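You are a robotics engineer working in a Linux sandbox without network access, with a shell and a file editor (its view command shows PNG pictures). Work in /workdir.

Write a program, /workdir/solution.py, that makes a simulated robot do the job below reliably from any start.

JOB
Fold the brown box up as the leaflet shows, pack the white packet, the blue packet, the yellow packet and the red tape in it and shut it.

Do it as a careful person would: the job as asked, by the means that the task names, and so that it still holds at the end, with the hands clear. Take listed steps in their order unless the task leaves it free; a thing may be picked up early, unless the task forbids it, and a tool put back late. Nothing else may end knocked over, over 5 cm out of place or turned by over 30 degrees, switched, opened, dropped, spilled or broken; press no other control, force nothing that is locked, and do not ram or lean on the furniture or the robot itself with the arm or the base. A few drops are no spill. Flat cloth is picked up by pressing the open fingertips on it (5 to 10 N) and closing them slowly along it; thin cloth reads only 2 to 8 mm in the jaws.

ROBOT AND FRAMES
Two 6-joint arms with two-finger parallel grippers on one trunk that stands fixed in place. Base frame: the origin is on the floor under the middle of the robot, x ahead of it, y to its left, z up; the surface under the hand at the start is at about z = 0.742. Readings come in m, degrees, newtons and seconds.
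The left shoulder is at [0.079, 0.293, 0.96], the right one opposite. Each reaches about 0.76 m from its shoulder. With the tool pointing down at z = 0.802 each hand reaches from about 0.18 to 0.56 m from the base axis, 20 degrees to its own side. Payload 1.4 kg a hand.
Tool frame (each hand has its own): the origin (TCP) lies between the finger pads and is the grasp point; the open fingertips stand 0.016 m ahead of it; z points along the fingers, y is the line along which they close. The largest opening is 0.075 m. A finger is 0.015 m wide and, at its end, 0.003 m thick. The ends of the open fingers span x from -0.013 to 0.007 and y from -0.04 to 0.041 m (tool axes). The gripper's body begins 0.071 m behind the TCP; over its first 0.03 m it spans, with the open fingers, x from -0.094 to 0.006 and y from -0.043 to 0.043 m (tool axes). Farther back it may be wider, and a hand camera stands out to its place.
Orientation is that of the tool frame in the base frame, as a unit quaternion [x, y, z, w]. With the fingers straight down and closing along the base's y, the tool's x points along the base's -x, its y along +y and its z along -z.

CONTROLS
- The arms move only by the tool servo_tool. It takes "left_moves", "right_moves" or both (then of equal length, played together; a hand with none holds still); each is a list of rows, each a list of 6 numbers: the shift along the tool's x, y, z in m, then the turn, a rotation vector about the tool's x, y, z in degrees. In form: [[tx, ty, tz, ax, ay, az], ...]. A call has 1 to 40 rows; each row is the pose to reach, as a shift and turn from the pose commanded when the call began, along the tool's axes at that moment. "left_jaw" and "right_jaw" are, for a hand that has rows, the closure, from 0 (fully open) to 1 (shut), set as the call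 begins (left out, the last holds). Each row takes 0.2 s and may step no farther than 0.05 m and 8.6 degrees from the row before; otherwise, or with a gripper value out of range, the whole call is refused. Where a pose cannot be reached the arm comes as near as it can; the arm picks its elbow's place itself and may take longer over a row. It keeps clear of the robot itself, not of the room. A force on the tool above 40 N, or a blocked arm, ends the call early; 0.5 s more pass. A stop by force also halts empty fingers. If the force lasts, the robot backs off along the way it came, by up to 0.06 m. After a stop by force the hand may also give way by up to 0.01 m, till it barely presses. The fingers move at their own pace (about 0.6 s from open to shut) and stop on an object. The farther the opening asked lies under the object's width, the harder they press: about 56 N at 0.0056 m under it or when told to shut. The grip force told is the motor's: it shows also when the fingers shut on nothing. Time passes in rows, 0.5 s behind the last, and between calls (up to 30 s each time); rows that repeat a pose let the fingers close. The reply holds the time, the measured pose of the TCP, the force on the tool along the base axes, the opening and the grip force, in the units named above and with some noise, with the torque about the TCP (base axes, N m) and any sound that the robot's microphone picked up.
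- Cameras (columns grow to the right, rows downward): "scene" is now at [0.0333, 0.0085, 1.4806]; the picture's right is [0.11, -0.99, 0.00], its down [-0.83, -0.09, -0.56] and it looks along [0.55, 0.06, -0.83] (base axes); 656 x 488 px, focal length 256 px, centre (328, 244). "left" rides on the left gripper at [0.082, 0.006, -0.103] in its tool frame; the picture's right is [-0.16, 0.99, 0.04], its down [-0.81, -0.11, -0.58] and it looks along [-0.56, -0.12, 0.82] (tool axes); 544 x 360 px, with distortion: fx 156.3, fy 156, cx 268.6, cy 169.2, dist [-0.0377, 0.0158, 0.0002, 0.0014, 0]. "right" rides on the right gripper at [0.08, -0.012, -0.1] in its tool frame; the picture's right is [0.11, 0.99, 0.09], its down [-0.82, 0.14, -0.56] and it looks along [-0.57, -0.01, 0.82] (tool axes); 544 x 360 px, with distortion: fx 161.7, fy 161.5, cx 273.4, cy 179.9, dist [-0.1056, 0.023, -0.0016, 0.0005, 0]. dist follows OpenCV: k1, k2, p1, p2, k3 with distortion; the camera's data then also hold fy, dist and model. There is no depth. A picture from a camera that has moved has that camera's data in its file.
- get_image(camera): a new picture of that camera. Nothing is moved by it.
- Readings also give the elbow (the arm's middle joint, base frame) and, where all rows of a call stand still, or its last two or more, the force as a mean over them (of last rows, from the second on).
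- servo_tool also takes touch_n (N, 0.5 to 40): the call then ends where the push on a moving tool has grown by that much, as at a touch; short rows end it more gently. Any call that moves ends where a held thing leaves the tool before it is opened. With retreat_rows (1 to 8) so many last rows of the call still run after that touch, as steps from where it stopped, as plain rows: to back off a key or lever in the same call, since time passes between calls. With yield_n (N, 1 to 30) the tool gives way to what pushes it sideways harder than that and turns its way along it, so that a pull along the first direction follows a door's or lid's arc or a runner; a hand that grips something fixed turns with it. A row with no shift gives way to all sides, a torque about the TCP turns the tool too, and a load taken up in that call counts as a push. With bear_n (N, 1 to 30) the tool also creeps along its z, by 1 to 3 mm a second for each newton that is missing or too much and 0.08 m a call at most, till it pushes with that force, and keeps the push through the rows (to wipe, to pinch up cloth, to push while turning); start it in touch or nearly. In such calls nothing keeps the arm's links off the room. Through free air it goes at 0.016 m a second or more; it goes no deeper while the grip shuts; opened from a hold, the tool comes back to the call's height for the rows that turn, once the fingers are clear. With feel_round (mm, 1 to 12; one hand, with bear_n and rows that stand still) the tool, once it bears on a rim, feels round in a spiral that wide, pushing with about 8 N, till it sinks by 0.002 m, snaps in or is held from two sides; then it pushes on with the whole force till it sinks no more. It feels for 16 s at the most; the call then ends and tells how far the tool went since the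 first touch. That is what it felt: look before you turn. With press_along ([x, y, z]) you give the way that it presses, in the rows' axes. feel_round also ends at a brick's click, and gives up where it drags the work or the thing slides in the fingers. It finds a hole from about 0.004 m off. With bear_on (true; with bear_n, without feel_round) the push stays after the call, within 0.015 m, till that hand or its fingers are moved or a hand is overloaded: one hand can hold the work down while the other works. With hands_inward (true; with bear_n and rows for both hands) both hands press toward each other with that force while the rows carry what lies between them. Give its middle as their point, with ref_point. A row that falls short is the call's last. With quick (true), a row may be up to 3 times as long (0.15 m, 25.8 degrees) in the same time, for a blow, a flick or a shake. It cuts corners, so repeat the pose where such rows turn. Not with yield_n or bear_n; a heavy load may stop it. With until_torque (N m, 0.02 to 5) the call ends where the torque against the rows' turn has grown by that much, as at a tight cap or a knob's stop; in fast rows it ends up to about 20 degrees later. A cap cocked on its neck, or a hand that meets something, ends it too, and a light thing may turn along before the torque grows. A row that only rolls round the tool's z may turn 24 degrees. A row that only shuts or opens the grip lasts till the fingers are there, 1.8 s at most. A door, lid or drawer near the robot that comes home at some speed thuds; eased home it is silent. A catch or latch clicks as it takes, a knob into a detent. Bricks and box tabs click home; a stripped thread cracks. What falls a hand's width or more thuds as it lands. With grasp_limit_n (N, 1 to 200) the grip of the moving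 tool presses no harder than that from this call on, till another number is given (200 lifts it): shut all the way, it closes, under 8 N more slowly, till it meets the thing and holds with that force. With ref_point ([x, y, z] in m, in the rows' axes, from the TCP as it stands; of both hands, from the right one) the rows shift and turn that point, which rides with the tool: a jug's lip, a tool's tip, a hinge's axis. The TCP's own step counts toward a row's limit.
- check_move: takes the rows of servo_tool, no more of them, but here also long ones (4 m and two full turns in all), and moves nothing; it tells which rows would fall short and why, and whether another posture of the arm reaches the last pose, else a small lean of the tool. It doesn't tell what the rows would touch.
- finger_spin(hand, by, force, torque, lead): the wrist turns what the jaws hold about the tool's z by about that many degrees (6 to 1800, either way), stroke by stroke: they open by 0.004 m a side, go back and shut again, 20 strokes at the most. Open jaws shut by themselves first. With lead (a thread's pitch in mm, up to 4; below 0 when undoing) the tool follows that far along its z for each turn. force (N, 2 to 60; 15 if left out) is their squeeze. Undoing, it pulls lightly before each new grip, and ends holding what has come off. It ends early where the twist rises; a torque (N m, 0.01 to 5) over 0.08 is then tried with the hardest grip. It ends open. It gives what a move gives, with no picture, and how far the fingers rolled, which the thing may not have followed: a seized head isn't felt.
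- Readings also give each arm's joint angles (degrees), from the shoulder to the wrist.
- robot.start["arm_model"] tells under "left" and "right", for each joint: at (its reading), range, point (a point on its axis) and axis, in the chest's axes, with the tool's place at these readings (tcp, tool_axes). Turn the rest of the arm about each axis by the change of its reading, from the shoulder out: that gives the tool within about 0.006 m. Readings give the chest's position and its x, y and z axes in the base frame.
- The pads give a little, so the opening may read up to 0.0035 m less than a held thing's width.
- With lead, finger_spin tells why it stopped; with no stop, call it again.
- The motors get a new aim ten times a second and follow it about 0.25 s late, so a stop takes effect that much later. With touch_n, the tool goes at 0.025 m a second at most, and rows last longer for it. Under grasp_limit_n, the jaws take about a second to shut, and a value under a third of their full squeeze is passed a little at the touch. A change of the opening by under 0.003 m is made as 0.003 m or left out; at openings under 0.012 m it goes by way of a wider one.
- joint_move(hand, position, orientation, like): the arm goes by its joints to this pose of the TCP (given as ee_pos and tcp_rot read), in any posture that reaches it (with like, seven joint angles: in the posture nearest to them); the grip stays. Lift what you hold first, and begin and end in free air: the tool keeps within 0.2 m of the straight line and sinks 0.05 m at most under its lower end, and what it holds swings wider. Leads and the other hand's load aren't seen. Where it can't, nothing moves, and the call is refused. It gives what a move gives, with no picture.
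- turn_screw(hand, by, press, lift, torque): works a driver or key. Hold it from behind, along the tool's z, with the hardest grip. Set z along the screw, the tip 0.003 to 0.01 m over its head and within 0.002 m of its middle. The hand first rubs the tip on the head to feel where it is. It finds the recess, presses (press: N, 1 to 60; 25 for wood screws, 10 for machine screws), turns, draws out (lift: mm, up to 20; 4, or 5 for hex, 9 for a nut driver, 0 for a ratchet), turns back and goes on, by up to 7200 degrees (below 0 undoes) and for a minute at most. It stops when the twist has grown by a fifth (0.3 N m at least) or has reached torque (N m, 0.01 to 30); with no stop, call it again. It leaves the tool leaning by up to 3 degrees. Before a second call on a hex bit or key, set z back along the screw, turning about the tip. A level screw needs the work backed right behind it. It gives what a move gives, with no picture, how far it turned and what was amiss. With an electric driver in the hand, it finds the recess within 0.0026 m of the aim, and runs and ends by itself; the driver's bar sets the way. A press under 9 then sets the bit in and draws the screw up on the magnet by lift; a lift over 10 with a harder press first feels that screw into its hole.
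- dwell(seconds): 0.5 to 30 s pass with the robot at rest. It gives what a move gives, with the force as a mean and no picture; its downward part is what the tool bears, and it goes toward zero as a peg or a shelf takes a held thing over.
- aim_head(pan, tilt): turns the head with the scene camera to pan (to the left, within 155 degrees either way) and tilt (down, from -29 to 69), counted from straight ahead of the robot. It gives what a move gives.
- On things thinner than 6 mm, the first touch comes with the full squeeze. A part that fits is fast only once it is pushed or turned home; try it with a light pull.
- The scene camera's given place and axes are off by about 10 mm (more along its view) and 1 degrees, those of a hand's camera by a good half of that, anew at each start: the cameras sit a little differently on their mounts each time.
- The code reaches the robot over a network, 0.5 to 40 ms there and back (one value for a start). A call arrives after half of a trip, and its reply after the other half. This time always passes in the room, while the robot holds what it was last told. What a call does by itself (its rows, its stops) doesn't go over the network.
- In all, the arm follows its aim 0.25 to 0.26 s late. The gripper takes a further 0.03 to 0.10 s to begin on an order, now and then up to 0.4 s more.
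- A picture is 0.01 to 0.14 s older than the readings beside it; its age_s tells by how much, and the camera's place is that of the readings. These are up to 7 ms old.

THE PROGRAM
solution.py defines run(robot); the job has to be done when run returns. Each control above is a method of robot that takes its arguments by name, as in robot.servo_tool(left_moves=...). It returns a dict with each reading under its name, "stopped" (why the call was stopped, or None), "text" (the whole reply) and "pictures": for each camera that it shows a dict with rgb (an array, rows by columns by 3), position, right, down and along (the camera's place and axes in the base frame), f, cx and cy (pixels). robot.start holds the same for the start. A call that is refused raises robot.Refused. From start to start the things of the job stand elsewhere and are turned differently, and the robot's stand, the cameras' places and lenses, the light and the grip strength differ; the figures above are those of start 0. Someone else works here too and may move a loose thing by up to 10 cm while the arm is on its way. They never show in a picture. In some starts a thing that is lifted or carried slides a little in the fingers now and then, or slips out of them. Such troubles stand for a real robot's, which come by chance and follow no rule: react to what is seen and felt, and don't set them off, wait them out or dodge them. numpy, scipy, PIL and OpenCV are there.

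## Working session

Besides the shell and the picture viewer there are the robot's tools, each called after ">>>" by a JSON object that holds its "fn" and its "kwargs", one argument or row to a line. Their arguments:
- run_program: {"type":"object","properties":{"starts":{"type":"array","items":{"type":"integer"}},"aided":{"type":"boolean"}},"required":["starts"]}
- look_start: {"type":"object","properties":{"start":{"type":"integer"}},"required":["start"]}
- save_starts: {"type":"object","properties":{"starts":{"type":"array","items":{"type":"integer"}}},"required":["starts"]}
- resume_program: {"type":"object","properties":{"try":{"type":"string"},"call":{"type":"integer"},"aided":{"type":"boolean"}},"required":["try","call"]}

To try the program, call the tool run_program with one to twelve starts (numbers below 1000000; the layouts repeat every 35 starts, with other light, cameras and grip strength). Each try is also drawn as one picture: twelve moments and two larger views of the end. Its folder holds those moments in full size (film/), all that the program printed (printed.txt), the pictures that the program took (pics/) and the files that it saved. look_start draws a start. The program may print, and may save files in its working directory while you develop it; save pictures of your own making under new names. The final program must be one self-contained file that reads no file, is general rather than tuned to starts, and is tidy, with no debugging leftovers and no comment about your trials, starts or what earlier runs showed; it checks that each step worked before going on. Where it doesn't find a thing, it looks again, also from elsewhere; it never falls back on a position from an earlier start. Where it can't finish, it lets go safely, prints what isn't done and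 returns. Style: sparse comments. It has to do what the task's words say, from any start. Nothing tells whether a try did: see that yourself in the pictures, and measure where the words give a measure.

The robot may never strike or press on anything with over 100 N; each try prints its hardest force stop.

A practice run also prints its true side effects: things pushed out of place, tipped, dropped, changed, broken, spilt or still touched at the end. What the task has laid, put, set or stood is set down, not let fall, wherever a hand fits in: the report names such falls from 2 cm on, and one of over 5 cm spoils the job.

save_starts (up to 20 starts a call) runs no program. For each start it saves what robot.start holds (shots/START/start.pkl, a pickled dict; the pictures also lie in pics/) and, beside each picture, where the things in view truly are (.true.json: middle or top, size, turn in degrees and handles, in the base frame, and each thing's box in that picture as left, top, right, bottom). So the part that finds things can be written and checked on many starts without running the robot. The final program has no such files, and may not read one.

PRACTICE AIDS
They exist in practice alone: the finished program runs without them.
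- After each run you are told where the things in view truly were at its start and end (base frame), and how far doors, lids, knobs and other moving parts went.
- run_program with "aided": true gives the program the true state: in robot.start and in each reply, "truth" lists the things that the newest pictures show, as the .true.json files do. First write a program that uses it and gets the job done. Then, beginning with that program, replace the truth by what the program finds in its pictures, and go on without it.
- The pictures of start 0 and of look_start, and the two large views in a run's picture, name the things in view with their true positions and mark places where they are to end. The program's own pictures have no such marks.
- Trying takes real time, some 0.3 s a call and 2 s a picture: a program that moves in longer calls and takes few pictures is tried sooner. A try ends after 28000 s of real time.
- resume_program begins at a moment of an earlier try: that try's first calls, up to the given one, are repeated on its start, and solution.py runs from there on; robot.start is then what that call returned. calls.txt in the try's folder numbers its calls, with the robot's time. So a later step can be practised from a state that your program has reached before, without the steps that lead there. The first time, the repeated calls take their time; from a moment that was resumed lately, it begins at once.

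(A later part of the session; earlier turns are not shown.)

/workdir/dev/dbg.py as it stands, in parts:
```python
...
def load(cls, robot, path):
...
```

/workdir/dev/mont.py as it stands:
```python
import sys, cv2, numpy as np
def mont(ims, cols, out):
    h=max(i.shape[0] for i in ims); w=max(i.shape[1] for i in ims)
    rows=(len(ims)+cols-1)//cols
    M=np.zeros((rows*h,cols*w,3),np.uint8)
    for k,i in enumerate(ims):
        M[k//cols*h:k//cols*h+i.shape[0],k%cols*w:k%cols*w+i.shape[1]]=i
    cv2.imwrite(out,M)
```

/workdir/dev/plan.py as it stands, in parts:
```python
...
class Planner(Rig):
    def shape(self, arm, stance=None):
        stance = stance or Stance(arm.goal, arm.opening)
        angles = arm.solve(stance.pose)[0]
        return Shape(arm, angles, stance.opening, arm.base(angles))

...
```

```bash
cd /workdir/dev; cat plan.py fold.py
```

```text
from rig0 import *

# ---------------------------------------------------------------- planning


class Stance:
    """A hand's pose with its opening and the force and torque that it is to push with."""

    def __init__(self, pose, opening=0.0, push=np.zeros(6)):
        self.pose, self.opening, self.push = pose, opening, push

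    def shifted(self, shift):
        return Stance(frame(shift) @ self.pose, self.opening)

    def backed(self, distance):
        return self.shifted(-distance * self.pose[:3, 2])


class Straddle:
    """Stances with the jaws across a crease. Places are (out, up) in mm from the crease."""

    def __init__(self, arm, hinge, along, flip, lean):
        self.arm, self.along, self.flip, self.lean = arm, along, flip, lean
        self.hinge = hinge @ frame(along * MM * EX)

    def at(self, inner, tilt, opening, press=0.0, share=0.0, moment=0.0):
        """The inner fingertip at a place; the press acts that share of the way to the outer one."""
        axes = turn(tilt * EX)
        across = axes[:, 1] * opening * MM
        middle = np.r_[0, inner] * MM + across / 2 + axes[:, 2] * 7.5 * MM * abs(sind(self.lean))
        pose = self.hinge @ frame(middle, axes @ turn(self.lean * EY) @ turn(self.flip * UP) @ DOWN)
        torque = np.cross(self.hinge[:3, :3] @ across * (share - 0.5), -press * UP) + moment * self.hinge[:3, 0]
        return Stance(pose, opening * MM, np.r_[-press * UP, torque])

    def on(self, box, name):
        """The same way of holding, taken from a panel as it stands."""
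        return Straddle(self.arm, box.frames[name] @ PANELS[name].hinge, self.along, self.flip, self.lean)

    def around(self, angle, radius, opening=0.0, press=0.0, moment=0.0):
        """The fingers to both sides of the panel at an angle."""
        inner = turn(angle * EX) @ [0, radius, opening / 2]
        return self.at(inner[1:], angle - 90, opening, press, 0.5, moment)


class Poke:
    """Stances of the shut fingers, leaning out from the shoulder, against the card."""

    EDGES = np.vstack([np.linspace(FINGER[k], FINGER[k + 4], 25) * [1, sign, 1] for k in (1, 3) for sign in (1, -1)])

    def __init__(self, arm, place, lean, roll, bank=0):
        heading = np.degrees(np.arctan2(*(place - arm.points[0])[1::-1]))
        self.arm, self.lean, self.roll, self.bank = arm, lean, roll, bank
        self.axes = turn(heading * UP) @ turn(-lean * EY) @ turn(bank * EX) @ turn(roll * UP) @ DOWN

    def against(self, box, name, point, side, force=0.0):
        """At a point (mm, in the hinge's frame) of a panel's inner (1) or outer (-1) face."""
        panel, face = PANELS[name], box.frames[name]
        axes = face[:3, :3].T @ self.axes
        tip = apply(panel.hinge, np.r_[point, 0] * MM)
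        edges = (tip + self.EDGES @ axes.T) / MM
        sunk = np.max(-side * edges[panel.outside(edges) < 0, 2]) + CARD / 2
        return Stance(frame(apply(face, tip + side * sunk * MM * UP), self.axes), 0, np.r_[-side * force * face[:3, 2], 0, 0, 0])


class Planner(Rig):
    def shape(self, arm, stance=None):
        stance = stance or Stance(arm.goal, arm.opening)
        angles = arm.solve(stance.pose)[0]
        return Shape(arm, angles, stance.opening, arm.base(angles))

    def other(self, arm):
        return self.left if arm is self.right else self.right

    def room(self, arm, angles, opening, cloud, touched, others):
        """How free a posture is: under 0 it is barred, from 1 on it is roomy."""
        shape = Shape(arm, angles, opening, arm.base(angles))
        rooms = {"plate": shape.from_block(PLATE) - 0.025, "leaflet": shape.distance(self.leaflet) - 0.012,
                 "table": min(shape.corners[8:, 2].min(), (shape.balls[:, 2] - shape.RADII).min()) - self.table - 0.006,
                 "arm": min(map(shape.from_arm, others)) - 0.025, "things": 2 * (shape.distance(cloud) - 0.003),
                 "touched": 2 * (shape.distance(touched, fingers=False) - 0.003)}
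        self.why = min(rooms, key=rooms.get)
        return min(rooms.values()) / 0.015

    def ease(self, arm, steps, touched, others, floor=0.0):
        """The least room over steps, each a stance with the box as it then is."""
        least, postures = 1.0, []
        for stance, _ in steps:
            angles, margin = arm.solve(stance.pose)
            if np.any(stance.push):
                margin = min(margin, arm.margin(sum(arm.motors(stance.pose, stance.push))))
            if postures and abs(angles[5] - postures[-1][5]) > 120:
                margin = -99
            least = min(least, (margin - 1) / 8)
            postures.append(angles)
            if least < floor:
                self.why = "reach"
                return least
        for angles, (stance, box) in zip(postures, steps):
            cloud = np.vstack([self.clutter(touched), box.cloud(set(PANELS) - set(touched))])
            least = min(least, self.room(arm, angles, stance.opening, cloud, box.cloud(set(PANELS) & set(touched)), others))
            if least < floor:
                break
        return least

    def choose(self, options, steps, touched=(), arm=None, beside=None):
        """The best of (cost, way) options, or None; steps(way) tells what each would go through."""
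        best, lowest, whys = None, np.inf, []
        others = {other: [self.shape(other, stance) for stance in beside or [Stance(self.parked(other))]] for other in self.arms}
        for cost, way in sorted((option for option in options if arm in (None, option[1].arm)), key=lambda option: option[0]):
            if cost - 1 >= lowest:
                break
            floor = max(0.0, cost - lowest)
            ease = self.ease(way.arm, steps(way), touched, others[self.other(way.arm)], floor)
            whys.append(self.why)
            if ease >= floor:
                best, lowest = way, cost - ease
        log('  choose', {w: whys.count(w) for w in set(whys)}, '%.2f' % lowest, best and (best.arm.name, [(k, round(v)) for k, v in vars(best).items() if isinstance(v,(int,float))]))
        return best

    def travel(self, arm, stance):
        """Takes a hand through free air to a stance."""
        start, end = arm.solve(arm.goal)[0], arm.solve(stance.pose)[0]
        cloud, other = np.vstack([self.clutter(), self.box.cloud()]), self.shape(self.other(arm))
        opening = max(arm.opening, stance.opening or 0)

        def room(angles):
            tips = apply(arm.base(angles) @ arm.forward(angles), [[0, -opening / 2, 0], [0, opening / 2, 0]])
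            return min(self.room(arm, angles, opening, cloud, cloud[:0], [other]), (tips[:, 2].min() - self.table) / 0.015)

        def raised(pose, height):
            place = np.r_[pose[:2, 3], max(pose[2, 3], self.table + height)]
            return np.clip(arm.solve(frame(place, pose[:3, :3]))[0], *(arm.range + [10, -10]).T)

        def drawn_in(angles, posture):
            return np.r_[angles[0], posture, angles[5]]

        routes = [[]] + [[raised(arm.goal, h), raised(stance.pose, h)] for h in (0.1, 0.15, 0.22)]
        routes += [[route[0], drawn_in(start, posture), drawn_in(end, posture), route[1]]
                   for posture in ([15, 95, 65, 90], [-10, 105, 50, 90], [-20, 85, 50, 90]) for route in routes[1:3]]
        ends, best = (room(start), room(end)), (-np.inf, None)
        for route in routes:
            stops = [start, *route, end]
            path = np.vstack([np.linspace(a, b, int(np.max(np.abs(b - a) / [2, 2, 2, 5, 5, 8])) + 2) for a, b in zip(stops, stops[1:])])
            away = [np.max(np.abs(path - angles) / [4, 4, 4, 10, 10, 20], 1) for angles in (start, end)]
            wanted = np.minimum(1.5, np.minimum(ends[0] + away[0] / 2, ends[1] + away[1] / 2) - 0.3)
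            lack = min(room(angles) - want for angles, want in zip(path, wanted))
            best = max(best, (lack, route), key=lambda found: found[0])
            if lack >= 0:
                break
        if best[0] < 0: log('  travel lacks', best[0], len(best[1]))
        if best[0] < -1.6:
            raise Failed(f"the {arm.name} arm has no free way")
        self.swing(arm, stance.pose, best[1], stance.opening)
        if np.abs(arm.inverse(arm.read)[0] - arm.motors(stance.pose)[0]).max() > 0.8:
            log('  resync', arm.inverse(arm.read)[0] - arm.motors(stance.pose)[0])
            self.jump(arm, stance.pose)

    def park(self, *arms):
        for arm in arms:
            if gap(arm.goal, self.parked(arm))[0] > 0.02:
                self.travel(arm, Stance(self.parked(arm), None))

    def go(self, arm, *stances, **options):
        """Goes through stances. Card that gives way between the jaws is reported as lost, which is no reason to stop."""
        jaws = options.pop("jaws", {arm: stances[-1].opening})
        for path in (stances, stances[-1:], stances[-1:]):
            reply = self.move({arm: [(s.pose, s.push) for s in path]}, jaws=jaws, **options)
            if "held thing" not in (reply["stopped"] or ""):
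                break
        return reply

    def insist(self, arm, stances, most, **options):
        """Goes through stances against a load, pushing with as much as it takes up to a limit."""
        for stance in stances:
            push = arm.push + 0.7 * arm.lack()
            self.go(arm, Stance(stance.pose, stance.opening, push * min(1, most / np.linalg.norm(push))), **options)
            self.say('insist %s' % (arm.push[:3] @ self.box.pose[:3, :3]), arm)
from plan import *

# ---------------------------------------------------------------- folding


def family(name):
    """A panel with those that hang on it."""
    return {name}.union(*(family(child) for child, panel in PANELS.items() if panel.parent == name))


class Folder(Planner):
    def straddles(self, name, places, leans=(0,)):
        return [(abs(lean) / 60 + abs(along) / 400, Straddle(arm, self.box.crease(name)[0], along, flip, lean))
                for arm in self.arms for along in places for flip in (0, 180) for lean in leans]

    def tilted(self, name, places, tilts, leans=(0,)):
        options = []
        for tilt in tilts:
            for cost, way in self.straddles(name, places, leans):
                way.tilt = tilt
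                options.append((cost + (tilts[0] - tilt) / 25, way))
        return options

    def land(self, arm, stance, height):
        """Comes down with the fingertips from that high above and lets the push build up."""
        self.travel(arm, stance.backed(height))
        self.go(arm, stance.backed(0.005))
        self.settle(arm, arm.goal)
        self.go(arm, Stance(stance.pose, stance.opening, stance.push / 8), stance, speed=0.03, wait=1)

    def stroke(self, name, places, held):
        """Bends a panel on, to the held angle at most: one fingertip pins the card behind the crease, the other takes the panel along."""
        hinge, length, angle = self.box.crease(name)
        pin = (-min(length + 7, 67 - length * cosd(angle)), CARD / 2)
        held = min(held, 50 - 2.5 * pin[0])
        depth = CARD / 2 - np.dot([sind(held), -cosd(held)], pin)
        low, press, squeeze = (-2, 25, 12) if angle < 4 else (0, 19, 8)

        def end(way):
            if held < 90 + way.tilt:
                return way.tilt, length * cosd(held - way.tilt) - pin[0] * cosd(way.tilt)
            width = max(depth / sind(180 - held + way.tilt), -pin[0] - 24)
            return np.degrees(np.arcsin(depth / width)) + held - 180, width

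        def steps(way):
            return [(way.at(pin, low, 75).backed(0.06), self.box), (way.at(pin, low, 75, press), self.box)] + \
                [(way.at(pin, way.tilt, width, press), self.box.bent({name: bend}))
                 for width, bend in ((60, angle + way.tilt), (end(way)[1], held))[:1 + (angle > 20)]]

        tilts = (22, 16) if angle < 4 else (45, 38, 31, 24) if angle < 50 else (30, 25, 20)
        way = self.choose(self.tilted(name, places, tilts, (0,) if angle < 4 else (0, -12, 12, -24, 24)), steps,
                          {name, PANELS[name].parent, "front wall", "floor"})
        arm, (last, narrowest) = way.arm, end(way)
        self.park(self.other(arm))
        self.land(arm, way.at(pin, low, 75, press, 0.04 if angle < 4 else 0), 0.025 + length * sind(angle) * MM); self.say('press', way)
        tilts = list(np.linspace(low, way.tilt, int(way.tilt / 11) + 2))
        for tilt in tilts + tilts[-1:] * 6:
            width = arm.opening / MM
            self.go(arm, way.at(pin, tilt, max(width - 6, narrowest), press, -0.02 * (tilt > low), 0.003 * tilt), speed=0.03,
                    jaws={arm: max(width - 11, narrowest) * MM}, grasp_limit_n=squeeze, wait=1); self.say('tilt', way)
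            if tilt == way.tilt and not narrowest + 1.5 < arm.opening / MM < width - 1.5:
                break
        width = arm.opening / MM
        tilt = last if width < narrowest + 3 else tilt
        self.go(arm, way.at(pin, tilt, width, press, 0.3 * (tilt < way.tilt), 0.1), jaws=None)
        self.robot.dwell(seconds=7); self.look(arm); self.say('held', way)
        for share, force in ((0.15, 12), (0.5, 6), (1, 2)):
            self.go(arm, way.at(pin, tilt * (1 - share), width + share * (75 - width), force), grasp_limit_n=200)
        self.go(arm, way.at(pin, 0, 75).backed(0.075)); self.say('off', way)

    def pokes(self, name, point, leans=(15, 0, 30, 42), rolls=(0, -45, 45, -90, 90), banks=(0,)):
        place, options = apply(self.box.frames[name] @ PANELS[name].hinge, np.r_[point, 0] * MM), []
        for arm, lean, roll, bank in product(self.arms, leans, rolls, banks):
            way = Poke(arm, place, lean, roll, bank)
            way.name, way.point = name, point
            options.append((abs(lean - leans[0]) / 60 + abs(roll) / 400 + abs(bank) / 60, way))
        return options

    def pin(self, arm, spots, beside, force=8):
        """Holds the box down at one of the spots. Gives the stance to leave by."""
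        def steps(way):
            stance = way.against(self.box, way.name, way.point, 1, force)
            return [(stance.backed(0.08), self.box), (stance, self.box)]

        options = [option for name, point in spots for option in self.pokes(name, point, banks=(0, -20, 20, -35, 35))]
        way = self.choose(options, steps, {name for name, _ in spots}, arm, beside)
        (above, _), (stance, _) = steps(way)
        self.land(arm, stance, 0.08)
        return above

    def fold_ear(self, name, held):
        """Pushes an ear round its crease."""
        angle = self.box.angles[name]

        def step(way, bend, force=0.0):
            box = self.box.bent({name: bend})
            return way.against(box, name, way.point, -1, force), box

        def steps(way):
            path = [step(way, bend) for bend in np.linspace(angle - 15, held, 6)]
            return [(path[0][0].shifted(0.045 * UP), self.box)] + path

        arm = self.left if "front" in name else self.right
        hinge = self.box.crease(name)[0]
        options = [(cost + max(0, 1 + 2 * way.axes[:, 0] @ hinge[:3, 1]), way) for cost, way in self.pokes(name, (-3 * np.sign(hinge[2, 0]), 46))]
        way = self.choose(options, steps, {name}, arm)
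        spots = [("lid", (x, y)) for x in (0, -35, 35) for y in (110, 50)] if arm is self.left else [("front wall", (x, 25)) for x in (0, -35, 35)]
        self.park(arm)
        above = self.pin(self.other(arm), spots, [stance for stance, _ in steps(way)])
        self.travel(arm, steps(way)[0][0])
        self.go(arm, steps(way)[1][0]); self.say('pinch', arm)
        self.go(arm, *[step(way, bend, bend / 120)[0] for bend in np.linspace(angle - 15, held, 24)[1:]])
        self.robot.dwell(seconds=7); self.look(arm); self.say('held', arm)
        back = [step(way, bend)[0] for bend in np.linspace(held, 0.45 * held, 10)[1:]]
        self.go(arm, *back, back[-1].shifted(0.045 * UP)); self.say('off', arm)
        self.go(self.other(arm), above)
        self.park(self.other(arm))

    def raise_front(self):
        """Pinches the inner wall and draws the front wall up by it."""
        def bent(wall, fold):
            return self.box.bent({"front wall": wall, "wall top": fold / 3, "inner wall": fold * 2 / 3})

        def steps(way):
            boxes = [self.box] + [bent(*angles) for angles in ((10, 55), (22, 53), (35, 48), (48, 42), (60, 38), (70, 35))]
            grip = way.on(self.box, "inner wall").around(0, 30, 30)
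            return [(grip.backed(0.035), self.box), (grip, self.box)] + [(way.on(box, "inner wall").around(0, 30), box) for box in boxes]

        way = self.choose(self.straddles("inner wall", (0, -30, 30), (0, -15, 15, -30, 30)), steps, family("front wall"), self.left)
        arm, path = way.arm, [stance for stance, _ in steps(way)]
        self.park(arm)
        above = self.pin(self.right, [("floor", (0, y)) for y in (30, 45, 60)], path, 18)
        self.travel(arm, path[0])
        self.go(arm, path[1])
        self.settle(arm, arm.goal)
        self.go(arm, path[2], wait=2); self.say('pinch', way)
        self.go(arm, *path[3:], speed=0.04)
        self.robot.dwell(seconds=7); self.say('held', way)
        rest = way.on(bent(35, 40), "inner wall")
        self.go(arm, rest.around(0, 30)); self.say('back', way)
        self.go(arm, rest.around(0, 31, 40), wait=2); self.say('open', way)
        self.go(arm, rest.around(0, 75, 40)); self.say('off', way)
        self.go(self.right, above)

    def roll_front(self):
        """One finger stands the front wall up and irons the inner wall down, the other backs the wall from outside."""
        hinge, names = self.box.crease("front wall")[0], ("front wall", "wall top", "inner wall")
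        wall, top, inner = (self.box.angles[name] for name in names)
        keys = np.array([(wall - 20, top, inner, 14, 30), (wall, top, inner, 14, 30), (90, 20, 38, 14, 14), (90, 45, 48, 17, 14),
                         (90, 88, 55, 36, 8), (90, 90, 90, 36, 1.5)])
        rows = np.vstack([keys[:1]] + [np.linspace(a, b, count + 1)[1:] for a, b, count in zip(keys, keys[1:], (1, 4, 6, 9, 4))])

        def step(way, row):
            box = self.box.bent(dict(zip(names, row)))
            tip = apply(invert(hinge) @ box.frames["inner wall"] @ PANELS["inner wall"].hinge, np.array([0, row[3], -CARD / 2]) * MM)[1:] / MM
            tilt = np.interp(row[1] + row[2], (110, 175), (-25, 0))
            return way.at(tip, tilt, max(row[4] - tip[0], 35 * (row[1] < 25)) / cosd(tilt)), box

        def steps(way):
            return [step(way, row) for row in rows]

        way = self.choose(self.straddles("front wall", (0,), (0, -15, 15, -30, 30, -40, 40)), steps, family("front wall"), self.left)
        arm, stances = way.arm, [stance for stance, _ in steps(way)]
        self.travel(arm, stances[0])
        above = self.pin(self.right, [("floor", (0, y)) for y in (45, 60, 75)], stances, 22)
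        self.insist(arm, stances[1:], 14, speed=0.04, grasp_limit_n=200)
        stance = stances[-1]
        self.go(arm, stance, jaws={arm: 0}, wait=10); self.say('squeeze', way)
        self.go(arm, Stance(stance.pose, 0.03).backed(0.001), wait=3); self.say('open', way)
        self.go(arm, Stance(stance.pose, 0.03).backed(0.07)); self.say('off', way); self.look(self.right)
        self.go(self.right, above)
```

```bash
cd /workdir/dev; cat dbg.py x3.py x4.py last.sh b.sh build.py; ls ../runs | tail -30
```

```text
from fold import *
import pickle, os, re
np.set_printoptions(precision=1, suppress=True, linewidth=220)
def log(*a):
    with open('log.txt', 'a') as f: print(*a, file=f)
SHORT={'right side':'Rs','left side':'Ls','right front ear':'RFe','left front ear':'LFe','right back ear':'RBe','left back ear':'LBe','front wall':'fw','wall top':'top','inner wall':'in','back wall':'bw','lid':'lid','right lid wing':'Rw','left lid wing':'Lw','lid flap':'flap'}
STRICT=True
class Spy:
    def __init__(self, robot, calls=0):
        self.r, self.calls, self.start, self.Refused, self.truth, self.track = robot, calls, robot.start, robot.Refused, robot.start.get('truth'), []
    def __getattr__(self, name):
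        def call(**k):
            self.calls += 1
            reply = getattr(self.r, name)(**k)
            self.truth = reply.get('truth')
            extra = [l for l in reply['text'].split('\n') if not re.match(r'(left|right)(_| joints)|time_s|chest|head|taken|stops so far|stopped in', l)]
            if extra or reply['stopped']: log('  #', self.calls, name, (reply['stopped'] or '')[:75], extra)
            if name == 'get_image':
                os.makedirs('my', exist_ok=True); cv2.imwrite(f'my/{self.calls:03d}_{k["camera"]}.png', reply['pictures'][k['camera']]['rgb'][:, :, ::-1])
            return reply
        return call
    def moved(self, rig, rows, reply):
        for a, p in rows.items():
            self.track.append((self.calls, a.name, np.array([a.inverse(x)[0] for x in p]), a.inverse(a.read)[0], a.force))
        pickle.dump(self.track, open('track.pkl', 'wb'))
        if STRICT and 'out of reach' in reply['text']: raise SystemExit
    def state(self):
        out = []
        for t in self.truth or []:
            if t['name'] == 'brown box': out.insert(0, "box%.0f,%.0f,%.0f/%.0f/%.0f"%(*np.array(t['centre'])*1000,t['yaw'],t['tilt']))
            elif t['name'][10:] in SHORT and 'now' in t: out.append(f"{SHORT[t['name'][10:]]}={t['now']:.0f}")
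        return ' '.join(out[:1] + sorted(o for o in out[1:]))
def save(rig, name):
    robot, rig.robot = rig.robot, None
    pickle.dump((robot.calls, {**{k: v for k, v in rig.__dict__.items() if k not in ('arms', 'left', 'right','say')},'box':(rig.box.pose,rig.box.angles)}, [a.__dict__ for a in rig.arms]), open(name + '.pkl', 'wb'))
    rig.robot = robot
    log('== saved', name, 'at call', robot.calls, robot.state())
def load(cls, robot, path):
    calls, d, arms = pickle.load(open('/workdir/runs/' + path + '.pkl', 'rb'))
    rig = cls.__new__(cls); rig.__dict__.update(d); rig.robot = Spy(robot, calls); rig.arms = []
    for a in arms:
        arm = Arm.__new__(Arm); arm.__dict__.update(a); rig.arms.append(arm)
        arm.push = np.r_[arm.push, 0, 0, 0][:6]; arm.range[2,0]=STRAIGHTEST
    rig.left, rig.right = rig.arms
    if not isinstance(rig.box,tuple): rig.table=rig.box[2,3]-.0015; rig.box=(rig.box,{})
    rig.box=Carton(*rig.box)
    return rig
LAST=set()
def tell(rig, what, *arms):
    global LAST
    B = invert(rig.box.pose); f=lambda v:','.join(f'{x:.0f}' for x in v); g=lambda v:','.join(f'{x:.1f}' for x in v)
    now=[w for w in rig.robot.state().replace('=-0','=0').split()]
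    new=[w for w in now if w not in LAST and not (w.endswith('=0') and not any(l.startswith(w[:-1]) for l in LAST))]
    LAST={l for l in LAST if '=' in l and not any(l.split('=')[0]==w.split('=')[0] for w in now)}|set(now)
    log(f'{rig.robot.calls} {what}:', *[f"{a.name[0]} {g(apply(B, a.pose[:3,3])*1000)} e{f(B[:3,:3]@(a.pose-a.goal)[:3,3]*1000)} F{f(B[:3,:3]@a.force)}"+(f" o{a.opening*1000:.1f}" if a.opening>.0005 else '') for a in arms], '|', *new)

def cheat(rig):
    angles=dict(rig.box.angles); pose=rig.box.pose; off=np.array([.0006,-.0031,0])
    for t in rig.robot.truth:
        n=t['name'][10:].replace('lid ','')
        if n in angles and 'now' in t: angles[n]=t['now']
        if t['name']=='brown box': pose=frame(np.array([*t['centre'][:2],pose[2,3]])+off,turn(UP*(t['yaw']+.2)))
    rig.box=Carton(pose,angles)
def scene21(rig):
    rig.leaflet=np.array([[.57+.51*z+.02*(y+.13),y,rig.table+z] for y in np.arange(-.34,.09,.015) for z in np.arange(0,.27,.015)])
    rig.things={n:apply(frame([*c,rig.table],turn(UP*yaw)),corners(np.linspace(-.5,.5,7)*s[0],np.linspace(-.5,.5,6)*s[1],[.01,.021])) for n,c,s,yaw in
      (('white',(.472,.169),(.058,.046),78),('blue',(.594,.132),(.058,.042),65),('yellow',(.4,.219),(.055,.036),-19),('tape',(.324,.177),(.05,.05),0))}
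class X(Folder):
    def clutter(self, but=()): return np.vstack([v for k,v in self.things.items() if k not in but])
    def say(self,w,way):
        if w.split()[0] in getattr(self,'quiet',()): return
        if isinstance(way,Arm): return tell(self,w,way)
        a=way.arm; f=apply(invert(way.hinge)@a.pose,[[0,a.opening/2,0],[0,-a.opening/2,0]])[:,1:]*1000
        tell(self,w+f" {f[np.argsort(f[:,0])].ravel()} r{way.hinge[:3,0]@turn_vector(a.pose[:3,:3]@a.goal[:3,:3].T):.1f}",a)
    def sync(self):
        self.look(); cheat(self); tell(self,'sync')
def scene_truth(rig, truth=None):
    rig.things=getattr(rig,'things',{})
    for t in truth or rig.robot.truth:
        if t['name']=='box leaflet':
            P=frame([*t['centre'][:2],rig.table],turn(UP*(t['yaw']+90)))
            rig.leaflet=apply(P,[[-.095+.51*z,y,z] for y in np.arange(-.21,.22,.015) for z in np.arange(0,.27,.015)])
        elif t['name'].endswith('packet') or t['name']=='red tape':
            s=t['size']; rig.things[t['name']]=apply(frame([*t['centre'][:2],rig.table],turn(UP*t['yaw'])),corners(np.linspace(-.5,.5,7)*s[0],np.linspace(-.5,.5,6)*s[1],[.01,.021]))
from dbg import *
def run(robot):
    rig = self = load(X, robot, '045_start21/c'); rig.quiet=(); rig.park(rig.right)
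    for name in ('right side','left side'):
        angle=self.box.angles[name]; held=93
        def step(way, bend, force=0.0):
            box = self.box.bent({name: bend})
            return way.against(box, name, way.point, -1, force), box
        def steps(way):
            path = [step(way, bend) for bend in np.linspace(angle - 15, held, 3)]
            return [(path[0][0].shifted(0.045 * UP), self.box)] + path
        arm=self.left
        way = self.choose(self.pokes(name, (0, 38)), steps, {name}, arm)
        above = self.pin(self.other(arm), [("lid", (0, 50))], [stance for stance, _ in steps(way)])
        self.travel(arm, steps(way)[0][0])
        self.go(arm, steps(way)[1][0]); self.go(arm, step(way,held,2)[0],wait=10); self.say('nudge',arm)
        self.go(arm, steps(way)[1][0], steps(way)[0][0]); self.go(self.other(arm), above); rig.sync()
    save(rig,'c')
    rig.roll_front(); rig.sync(); save(rig,'d')
from dbg import *
def run(robot):
    rig = X(Spy(robot)); rig.survey(); rig.leaflet=np.array([[.9,0,.8]]); scene_truth(rig, robot.start['truth']); save(rig,'survey')
    rig.quiet=('tilt','press','pinch','back','off')
    for k in range(4):
        if rig.box.crease('inner wall')[2]>36: break
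        rig.stroke('inner wall',(0,-15,15),90); rig.sync()
    save(rig,'a')
cd /workdir; d=$(ls -d runs/* | tail -1); cat $d/log.txt | cut -c1-220; python3 dev/show.py $(basename $d) $@
cd /workdir/dev; python3 build.py kin arm body carton vis0 rig0 plan fold dbg $1 && python3 -m pyflakes /workdir/solution.py 2>/dev/null | head; python3 -c "import ast;ast.parse(open('/workdir/solution.py').read())"
import sys,re
out=[]
for f in sys.argv[1:]:
    t=open(f'/workdir/dev/{f}.py').read()
    t=re.sub(r'(?m)^from \w+ import \*\n','',t)
    out.append(t.strip('\n'))
open('/workdir/solution.py','w').write('\n\n\n'.join(out)+'\n')
024_start21
025_start21
026_start21
027_start21
028_start21
029_start21
030_start21
031_start21
032_start21
033_start21
034_start21
035_start21
036_start21
037_start21
038_start21
039_start21
040_start21
041_start21
042_start21
043_start21
044_start21
045_start21
046_start21
047_start21
048_start21
049_start21
050_start2
050_start24
050_start30
051_start21
```

View /workdir/start0/pics/000_scene.png

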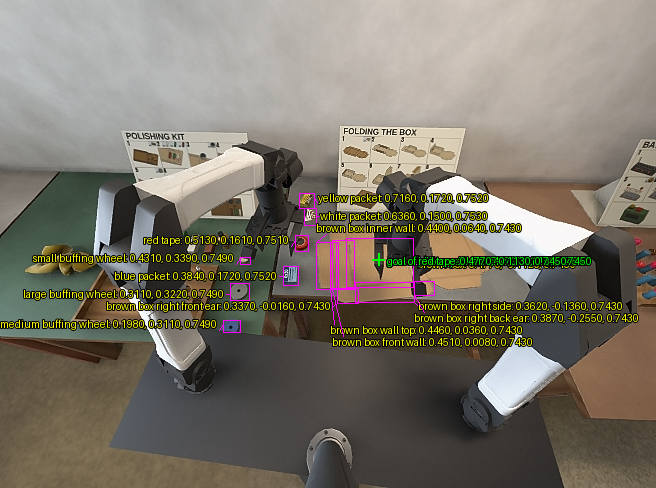

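```bash
cd /workdir; ls runs/047_start21 runs/047_start21/* | head -80; cat runs/046_start21/log.txt | cut -c1-200; cat runs/047_start21/log.txt | cut -c1-200; cat runs/048_start21/log.txt | cut -c1-200
```

```text
runs/047_start21/calls.txt
runs/047_start21/d.pkl
runs/047_start21/film.png
runs/047_start21/log.txt
runs/047_start21/printed.txt
runs/047_start21/solution.py
runs/047_start21/track.pkl

runs/047_start21:
calls.txt
d.pkl
film
film.png
log.txt
my
pics
printed.txt
solution.py
track.pkl

runs/047_start21/film:
00_733s.png
01_733s.png
02_733s.png
03_733s.png
04_733s.png
05_768s.png
06_768s.png
07_772s.png
08_772s.png
09_772s.png
10_801s.png
11_801s.png

runs/047_start21/my:
443_scene.png
447_scene.png
458_right.png
459_left.png

runs/047_start21/pics:
479_scene.json
479_scene.png
501_scene.json
501_scene.png
505_scene.json
505_scene.png
516_right.json
516_right.png
517_left.json
517_left.png
  choose {'reach': 10, 'things': 2, 'touched': 2} -0.25 ('left', [('along', 0), ('flip', 0), ('lean', -15)])
  choose {'things': 1, 'arm': 2} -1.00 ('right', [('lean', 15), ('roll', 0), ('bank', 0)])
428 insist [-0.1 -0.1 -0. ]: l 0.3,-179.2,48.7 e0,-1,-1 F-1,-1,1 o60.1 | box370,-68,750/174/0 LBe=84 LFe=89 Ls=86 RBe=86 RFe=88 Rs=82 fw=35 in=30 top=12
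430 insist [-0.1  0.   0.1]: l -2.2,-150.5,63.5 e-2,-2,0 F1,-1,-2 o60.1 | fw=54 in=34 top=14
432 insist [-0.   0.7 -0.2]: l -1.9,-128.1,68.1 e-2,-2,-0 F-0,-1,-0 o60.1 | fw=65 in=38 top=17
434 insist [ 0.1  1.1 -0.3]: l -1.7,-105.3,66.1 e-2,-1,1 F2,-2,1 o60.1 | fw=80
436 insist [ 0.1  1.5 -0.6]: l -1.4,-86.0,58.4 e-1,0,2 F0,-2,0 o60.1 | LFe=90 RFe=92 fw=90 in=42 top=19
438 insist [ 0.1  1.8 -1.1]: l -1.2,-77.9,50.6 e-1,0,4 F1,-3,3 o60.1 | LFe=91 in=50 top=24
440 insist [-0.2  2.6 -2.2]: l -1.6,-78.3,42.2 e-2,-1,6 F2,-4,6 o57.2 | in=63 top=25
  # 442 servo_tool stopped in row 2 (left hand): the held thing left the tool; the commanded p []
442 insist [0. 0. 0.]: l -2.5,-78.6,38.7 e-0,0,-0 F-0,-1,1 o51.0 | box370,-69,750/174/0 LFe=90 in=73 top=28
444 insist [ 0.1 -0.2  0.2]: l -6.5,-73.8,38.5 e-7,6,12 F2,-2,3 o41.9 | box372,-77,750/174/0 LBe=83 LFe=91 RBe=85 RFe=93 in=81
446 insist [-0.2  0.3 -2.3]: l -7.1,-73.5,37.0 e-7,10,14 F2,-3,6 o33.5 | box372,-80,750/174/0 LFe=90 RFe=91 in=96 top=25
448 insist [-0.7  0.5 -5.4]: l -7.5,-75.4,36.2 e-8,11,17 F4,-3,12 o26.8 | box372,-81,750/174/0 RFe=89 Rs=84 fw=89 in=108 top=26
450 insist [-1.1  0.6 -7.9]: l -7.3,-76.7,35.1 e-7,13,18 F5,-3,16 o22.4 | RFe=90 Rs=85 in=112 top=33
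452 insist [-1.2  0.1 -7.9]: l -8.6,-79.9,34.7 e-9,13,20 F4,-2,16 o20.0 | in=115 top=34
454 squeeze [-18.7  33.4  -7.8  33.1] r-1.6: l -8.1,-83.3,33.2 e-8,10,18 F0,0,5 o10.9 | Ls=87 Rs=87 fw=90 in=123 top=47
  # 456 servo_tool stopped in row 10 (left hand): the held thing left the tool; the commanded  []
456 push [-11.8   4.   -3.5   4. ] r0.3: l -3.5,-88.9,4.0 e2,-1,-3 F-2,1,-1 o8.3 | box371,-76,750/174/0 Ls=88 Rs=88 in=122 top=58
458 push [-8.4  6.7 -0.1  6.7] r0.3: l -2.0,-92.4,6.7 e-2,1,-7 F-0,3,18 o8.3 | box371,-75,750/174/0 in=121
  # 460 servo_tool  ['the left forearm leant on something, up to 8 N']
460 shear [-21.1   7.7 -11.8   8.6] r-6.8: l -6.0,-80.2,8.1 e-6,13,-7 F3,-4,9 o9.4 | box376,-86,751/175/1 bw=1 in=119 top=60
  # 462 servo_tool  ['the left forearm leant on something, up to 8 N']
462 mid [-3.9  7.6  4.7  7.7] r0.8: l 4.5,-97.0,7.7 e5,-4,-7 F-1,1,-2 o8.6 | box364,-67,752/175/1 in=120
464 hard [-3.6  8.3  4.7  8.5] r0.9: l 4.1,-97.2,8.4 e4,-4,-7 F0,1,-2 o8.3 |
466 open [-13.5  12.9  15.1  13.3] r0.8: l 3.8,-97.4,13.1 e4,-4,-3 F1,-0,-0 o28.6 | box365,-58,751/174/1 fw=89 in=110 top=45
467 off [-18.   70.8  10.6  71.1] r0.5: l 14.5,-92.9,70.9 e-1,0,-2 F-2,0,-1 o28.6 | box362,-57,765/176/9 LFe=89 RFe=89 bw=9 fw=84 in=91 top=40
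470 sync: | box361,-57,766/176/8 bw=5 in=90 lid=3
== saved d at call 470 box361,-57,766/176/8 LBe=83 LFe=89 Ls=88 RBe=85 RFe=89 Rs=88 bw=5 fw=84 in=90 lid=3 top=40
  choose {'reach': 9, 'things': 4, 'touched': 1} 0.58 ('left', [('along', -35), ('flip', 0), ('lean', -30)])
  choose {'things': 1, 'arm': 2} -1.00 ('right', [('lean', 15), ('roll', 0), ('bank', 0)])
428 insist [-0.5  0.4 -0.5]: l 35.9,-180.7,49.8 e1,-1,-1 F1,-0,-0 o60.1 | box370,-68,750/174/0 LBe=84 LFe=89 Ls=86 RBe=86 RFe=88 Rs=82 fw=35 in=30 top=12
429 insist [-0.6  0.7 -0.6]: l 34.0,-151.5,63.2 e-1,-2,-2 F-1,-2,-0 o60.1 | fw=54 in=34 top=14
430 insist [-0.4  0.9 -0.2]: l 31.9,-129.9,71.1 e-3,-3,1 F-1,-1,1 o60.1 | fw=64 in=38 top=17
431 insist [-0.7  2.1 -1.3]: l 31.6,-105.9,68.2 e-3,-0,1 F-0,-1,1 o60.1 | fw=78 in=40 top=18
432 insist [-0.3  2.1 -1.2]: l 31.7,-85.5,61.3 e-3,2,4 F1,-2,3 o60.1 | LFe=90 RFe=92 fw=90 in=41 top=19
433 insist [-0.   1.8 -1.3]: l 31.9,-79.3,52.6 e-3,0,4 F1,-2,2 o60.1 | LFe=91 in=50 top=24
434 insist [-0.6  3.  -2.9]: l 30.4,-79.1,41.6 e-5,-1,4 F-0,-4,5 o57.7 | box370,-69,750/174/0 LFe=93 RBe=85 RFe=93 fw=91 in=64 top=27
435 insist [-0.8  4.  -4. ]: l 30.7,-78.4,38.0 e-4,1,5 F-0,-5,4 o51.7 | LFe=98 RFe=94 in=72 top=30
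436 insist [-1.3  5.1 -5.7]: l 30.7,-80.0,33.6 e-4,1,5 F4,-8,8 o42.4 | box370,-70,750/174/0 LFe=97 RFe=93 in=91 top=27
  # 437 servo_tool stopped in row 2 (left hand): the held thing left the tool; the commanded p []
437 insist [0. 0. 0.]: l 28.8,-84.0,31.2 e0,1,-0 F-1,-0,0 o33.0 | box371,-70,750/174/0 LFe=90 RFe=90 Rs=84 fw=89 in=108 top=26
438 insist [ 0.1 -0.3  0.4]: l 29.0,-79.9,30.2 e-6,7,9 F2,-2,2 o25.5 | box370,-77,750/174/0 LBe=83 Rs=85 in=114 top=31
439 insist [-0.5 -0.  -2.2]: l 28.3,-81.5,28.6 e-7,8,10 F3,-2,8 o17.7 | box370,-79,750/174/0 Ls=87 Rs=86 fw=90 in=117 top=43
  # 440 servo_tool stopped in row 1 (left hand): the held thing left the tool; the commanded p []
440 insist [0. 0. 0.]: l 26.7,-85.5,27.8 e1,-0,-1 F-1,1,-2 o8.3 | box371,-79,751/174/0 Ls=88 Rs=88 bw=-1 fw=91 in=123 top=56
441 squeeze [-14.1  25.3  -4.5  25.1] r-1.3: l 27.5,-87.3,25.2 e-8,6,8 F0,1,2 o9.6 | box370,-78,750/174/0 bw=0 fw=90 in=121
443 sync: |
444 ease [-7.4 22.4  3.8 22.3] r-0.1: l 29.5,-94.8,22.3 e-5,-1,7 F1,-2,1 o11.2 | box370,-77,750/174/0 top=54
445 down [-3.6  7.3  7.3  7.5] r1.0: l 38.0,-98.4,7.4 e3,-5,-8 F-2,1,7 o10.9 | box367,-74,750/175/0 in=120 top=57
  # 446 servo_tool stopped in row 3 (left hand): the held thing left the tool; the commanded p []
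446 shut [-1.6  5.6  6.7  5.7] r0.0: l 38.9,-99.1,5.6 e0,0,0 F1,-2,-1 o8.3 | in=121 top=58
447 sync: |
== saved d at call 447 box367,-74,750/175/0 LBe=83 LFe=90 Ls=88 RBe=85 RFe=90 Rs=88 bw=0 fw=90 in=121 top=58
  choose {'arm': 120} -0.23 ('right', [('lean', 15), ('roll', 0), ('bank', 35), ('x', -70)])
  travel lacks -0.6332786422599957 4
  resync [ 0.1 -3.5 -4.7  1.4  0.5  0. ]
451 ridge 2: l 33.2,-95.6,5.6 e-1,0,-0 F-0,-0,-1 o8.3 r -68.2,-90.7,55.4 e2,0,-1 F-1,0,3 |
452 ridge 6: l 33.2,-95.6,5.6 e-1,0,-0 F0,1,-1 o8.3 r -68.4,-89.8,54.7 e2,1,-1 F2,1,6 | box367,-75,750/175/0 top=59
453 ridge 10: l 33.2,-95.6,5.6 e-1,0,-0 F-1,-1,-1 o8.3 r -68.9,-89.4,54.3 e1,2,-2 F1,1,9 |
454 ridge 15: l 33.2,-95.6,5.6 e-1,0,-0 F-1,0,-2 o8.3 r -68.7,-90.4,54.4 e1,1,-2 F-0,1,14 |
455 ridge 20: l 33.2,-95.5,5.6 e-1,1,-0 F-1,0,-3 o8.3 r -68.3,-90.9,54.3 e2,0,-2 F0,0,18 |
456 ridge 25: l 33.2,-95.5,5.6 e-1,1,-0 F-1,0,-3 o8.3 r -67.2,-90.2,53.3 e3,1,-3 F0,0,24 | in=120
457 ridge 30: l 33.2,-95.5,5.5 e-1,1,-0 F-1,0,-4 o8.3 r -66.9,-90.3,52.5 e3,1,-3 F0,-0,28 |
460 up: l 33.1,-95.4,5.6 e-1,1,-0 F-0,1,0 o8.3 r -68.5,-89.8,84.9 e2,1,-1 F-3,-2,-1 | box368,-75,750/175/0
461 open [-10.2  14.6   1.5  14.7] r0.2: l 29.9,-89.1,14.7 e-0,-1,-1 F-0,1,0 o11.7 | box370,-79,755/175/2 bw=1 in=121 top=55
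462 open [-14.2  15.4   2.7  15.5] r0.3: l 30.6,-87.8,15.4 e0,-1,-0 F-0,-0,-0 o16.9 | box370,-78,754/175/2 in=117 top=53
463 open [-20.9  14.7   3.3  14.8] r0.4: l 30.8,-84.7,14.7 e1,-2,-1 F-0,-1,-0 o24.2 | box370,-78,753/175/1 fw=89 in=112 top=49
  choose {'arm': 3} -0.23 ('right', [('lean', 15), ('roll', 0), ('bank', 35), ('x', -70)])
  travel lacks -0.6332786422599957 4
  resync [ 0.1 -3.6 -3.5  0.5  0.4  0.2]
453 ridge 3: r -69.8,-91.8,56.4 e0,-1,0 F-2,-0,2 | box367,-75,750/175/0 LBe=83 LFe=90 Ls=88 RBe=85 RFe=90 Rs=88 fw=90 in=121 top=59
454 jaw [-5.8  9.1  5.9  9.3] r0.8: l 33.2,-93.5,9.2 e3,-5,-7 F0,-0,-2 o11.7 | box368,-74,751/175/1 in=120 top=56
455 jaw [-9.9  9.7  7.   9.9] r0.9: l 32.9,-92.0,9.8 e3,-6,-6 F-1,0,-1 o16.9 | box368,-74,751/175/0 in=117 top=53
456 ridge 6: r -70.9,-91.0,55.5 e-1,-0,-1 F-1,0,6 |
457 ridge 12: r -71.0,-91.0,55.0 e-1,0,-1 F0,0,10 | box368,-74,750/175/0 in=116 top=55
458 ridge 20: r -71.8,-77.4,32.1 e-2,14,-24 F-0,-0,13 | in=109 top=62
459 jaw [-5.4 11.7  5.8 11.8] r0.8: l 31.8,-93.7,11.8 e2,-5,-4 F-1,1,-1 o11.2 | box369,-76,751/176/1 in=116
460 jaw [-4.3 12.1  4.  12.2] r0.4: l 32.0,-93.4,12.1 e2,-3,-4 F-1,-1,-1 o8.3 | box370,-76,751/176/1 in=118
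461 jaw [-4.1 12.1  4.2 12.2] r0.4: l 31.9,-93.5,12.1 e2,-3,-4 F0,-0,-1 o8.3 |
462 ridge 3: r -67.8,-83.1,40.0 e2,8,-16 F-1,-0,0 | top=61
463 jaw [-8.8 14.7  2.9 14.8] r0.4: l 32.1,-90.6,14.7 e2,-2,-1 F1,-1,-0 o11.7 | box369,-77,751/175/1 in=119 top=57
464 jaw [-12.8  14.4   4.1  14.6] r0.6: l 31.5,-89.2,14.5 e1,-3,-1 F1,-1,-0 o16.9 | box369,-76,751/175/1 in=115 top=54
465 up: r -69.3,-89.7,85.6 e1,1,-0 F2,1,0 |
466 jaw [-21.2  15.5   3.   15.5] r0.1: l 30.3,-84.4,15.5 e0,-1,-0 F0,-1,-0 o24.2 | box370,-79,750/175/0 fw=89 in=110 top=51
467 jaw [-29.1  16.6   1.3  16.5] r-0.2: l 29.0,-79.5,16.5 e-1,0,1 F-0,-1,1 o30.4 | box370,-81,750/175/0 fw=88 in=104 top=50
== saved e at call 469 box370,-81,750/175/0 LBe=83 Ls=88 RBe=85 RFe=90 Rs=88 bw=0 fw=88 in=104 top=50
```

```bash
cd /workdir; python3 - <<'E'
import json
t=json.load(open('shots/21/pics/000_scene.true.json')) if __import__('os').path.exists('shots/21/pics/000_scene.true.json') else None
import glob
print(glob.glob('shots/21/*'), glob.glob('shots/21/*/*'))
if t:
    tt = t if isinstance(t,list) else t.get('things',t)
    for x in tt:
        if 'box' in x['name']: print(json.dumps(x)[:900])
E
```

```text
['shots/21/start.pkl', 'shots/21/pics'] ['shots/21/pics/000_scene.png', 'shots/21/pics/000_left.json', 'shots/21/pics/000_left.png', 'shots/21/pics/000_scene.json', 'shots/21/pics/000_scene.true.json', 'shots/21/pics/000_right.true.json', 'shots/21/pics/000_right.png', 'shots/21/pics/000_left.true.json', 'shots/21/pics/000_right.json']
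{"name": "brown box", "centre": [0.386, -0.063, 0.75], "size": [0.183, 0.193, 0.003], "yaw": 173.0, "tilt": 0, "foot_top_z": [0.748, 0.751], "box": [298, 208, 384, 281]}
{"name": "brown box inside", "top": [0.386, -0.065, 0.751], "size": [0.156, 0.156], "yaw": 173.0}
{"name": "brown box right side", "centre": [0.27, -0.05, 0.75], "moves": "turns", "axis": [0.11, 0.99, 0.0], "pivot": [0.296, -0.053, 0.75], "now": 0.0, "shut_open": [90.0, 0.0], "box": [297, 277, 383, 302]}
{"name": "brown box right back ear", "centre": [0.256, -0.171, 0.75], "handles": [[0.258, -0.193, 0.75]], "moves": "turns", "axis": [-0.99, 0.11, 0.0], "pivot": [0.259, -0.142, 0.75], "now": 0.0, "shut_open": [90.0, 0.0], "box": [382, 281, 409, 302]}
{"name": "brown box inner wall", "centre": [0.407, 0.115, 0.75], "handles": [[0.409, 0.132, 0.75]], "moves": "turns", "axis": [0.99, -0.11, 0.0], "pivot": [0.404, 0.09, 0.75], "now": 0.0, "shut_open": [90.0, 0.0], "box": [251, 209, 281, 275]}
{"name": "brown box wall top", "centre": [0.404, 0.087, 0.75], "moves": "turns", "axis": [0.99, -0.11, 0.0], "pivot": [0.403, 0.083, 0.75], "now": -0.0, "shut_open": [90.0, 0.0], "box": [273, 209, 283, 275]}
{"name": "brown box right front ear", "centre": [0.284, 0.072, 0.75], "handles": [[0.291, 0.094, 0.75]], "moves": "turns", "axis": [0.99, -0.11, 0.0], "pivot": [0.28, 0.043, 0.75], "now": -0.0, "shut_open": [90.0, 0.0], "box": [271, 277, 299, 298]}
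{"name": "brown box back wall", "centre": [0.373, -0.185, 0.75], "moves": "turns", "axis": [-0.99, 0.11, 0.0], "pivot": [0.375, -0.159, 0.75], "now": -0.0, "shut_open": [90.0, 0.0], "box": [383, 212, 407, 281]}
{"name": "brown box front wall", "centre": [0.4, 0.058, 0.75], "moves": "turns", "axis": [0.99, -0.11, 0.0], "pivot": [0.397, 0.033, 0.75], "now": -0.0, "shut_open": [90.0, 0.0], "box": [275, 207, 304, 277]}
```

```bash
cd /workdir; sed -n '/^def run/,$p' runs/048_start21/solution.py; sed -n '/^def run/,$p' runs/047_start21/solution.py; cat dev/show.py; tail -3 runs/047_start21/calls.txt | cut -c1-600
```

```text
def run(robot):
    rig = self = load(X, robot, '047_start21/d'); rig.quiet=()
    def steps(way):
        s=Stance(frame(apply(self.box.pose,[way.x*MM,-.091,.056]),way.axes),0,np.r_[-25*UP,0,0,0])
        return [(s.shifted(.03*UP),self.box),(s,self.box)]
    opts=[]
    for x in (-70,):
        for c,w in self.pokes('floor',(x,-91),leans=(15,),banks=(35,)): w.x=x; opts.append((c,w))
    way=self.choose(opts,steps,family('front wall')|{'left front ear','left side'},self.right,[Stance(self.left.goal,.009)])
    s=steps(way)[1][0]
    self.travel(self.right,s.shifted(.03*UP)); self.go(self.right,s.shifted(.004*UP)); self.settle(self.right,self.right.goal)
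    way=Straddle(self.left,*self.way)
    def press(f): self.go(self.right,Stance(s.pose,0,s.push*f/25),wait=5); tell(self,'ridge %d'%f,self.right)
    def jaw(o,w=3): self.go(self.left, way.at((1.5-o, 12), 0, o), wait=w); self.say('jaw', way)
    press(3); jaw(13); jaw(17); press(6); press(12); press(20); jaw(13); jaw(9); jaw(9,30)
    press(3); jaw(13); jaw(17)
    self.go(self.right,s.shifted(.03*UP)); tell(self,'up',self.right)
    jaw(24); jaw(30,30)
    self.look(self.right); self.look(self.left); save(rig,'e')
def run(robot):
    rig = self = load(X, robot, '045_start21/c'); rig.quiet=()
    rig.roll_front(); rig.sync(); save(rig,'d')
    def steps(way):
        s=Stance(frame(apply(self.box.pose,[way.x*MM,-.091,.056]),way.axes),0,np.r_[-25*UP,0,0,0])
        return [(s.shifted(.03*UP),self.box),(s,self.box)]
    opts=[]
    for x in (-70,-55,-40):
        for c,w in self.pokes('floor',(x,-91),leans=(15,30,42,50),banks=(0,-20,20,-35,35)): w.x=x; opts.append((c,w))
    way=self.choose(opts,steps,family('front wall')|{'left front ear','left side'},self.right,[Stance(self.left.goal,.009)])
    s=steps(way)[1][0]
    self.travel(self.right,s.shifted(.03*UP)); self.go(self.right,s.shifted(.004*UP)); self.settle(self.right,self.right.goal)
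    for f in (2,6,10,15,20,25,30):
        self.go(self.right,Stance(s.pose,0,s.push*f/25),wait=5); tell(self,'ridge %d'%f,self.left,self.right)
    self.look(self.right); self.look(self.left)
    self.go(self.right,s.shifted(.03*UP)); tell(self,'up',self.left,self.right)
    way=Straddle(self.left,*self.way)
    for o in (13,17,24):
        self.go(self.left, way.at((1.5-o, 12), 0, o), wait=3); self.say('open', way)
import sys,glob,cv2
sys.path.insert(0,'/workdir/dev')
from mont import mont
run=sorted(glob.glob(f'/workdir/runs/{sys.argv[1]}*'))[-1]; F=sorted(glob.glob(run+'/my/*.png'))
if len(sys.argv)>2:
    if ':' in sys.argv[2]: a,b=map(int,sys.argv[2].split(':')); F=[f for f in F if a<=int(f.split('/')[-1][:3])<=b]
    else: F=[f for f in F if int(f.split('/')[-1][:3]) in map(int,sys.argv[2].split(','))]
if len(sys.argv)>3: F=[f for f in F if sys.argv[3] in f]
ims=[]
for f in F:
    im=cv2.imread(f)
    if 'scene' in f and im.shape[0]==488: im=cv2.resize(im[140:340,170:442],None,fx=2,fy=2,interpolation=cv2.INTER_CUBIC)
    elif im.shape[0]==360: im=im[:280].copy()
    cv2.putText(im,f.split('/')[-1][:-4],(2,14),0,.5,(0,255,255),1); ims.append(im)
ims and mont(ims,min(3,len(ims)),'/workdir/view/a.png')
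461 798.7 s servo_tool
462 800.0 s servo_tool
463 801.4 s servo_tool
```

```bash
cd /workdir; python3 - <<'E'
import cv2,numpy as np
a=cv2.imread('runs/047_start21/my/458_right.png');b=cv2.imread('runs/047_start21/my/459_left.png')
c=cv2.imread('runs/047_start21/film/08_772s.png'); print(c.shape)
cv2.imwrite('view/a.png',np.vstack([np.hstack([a,b]),cv2.resize(c,(1088,int(c.shape[0]*1088/c.shape[1])))]))
E
```

```text
(400, 640, 3)
```

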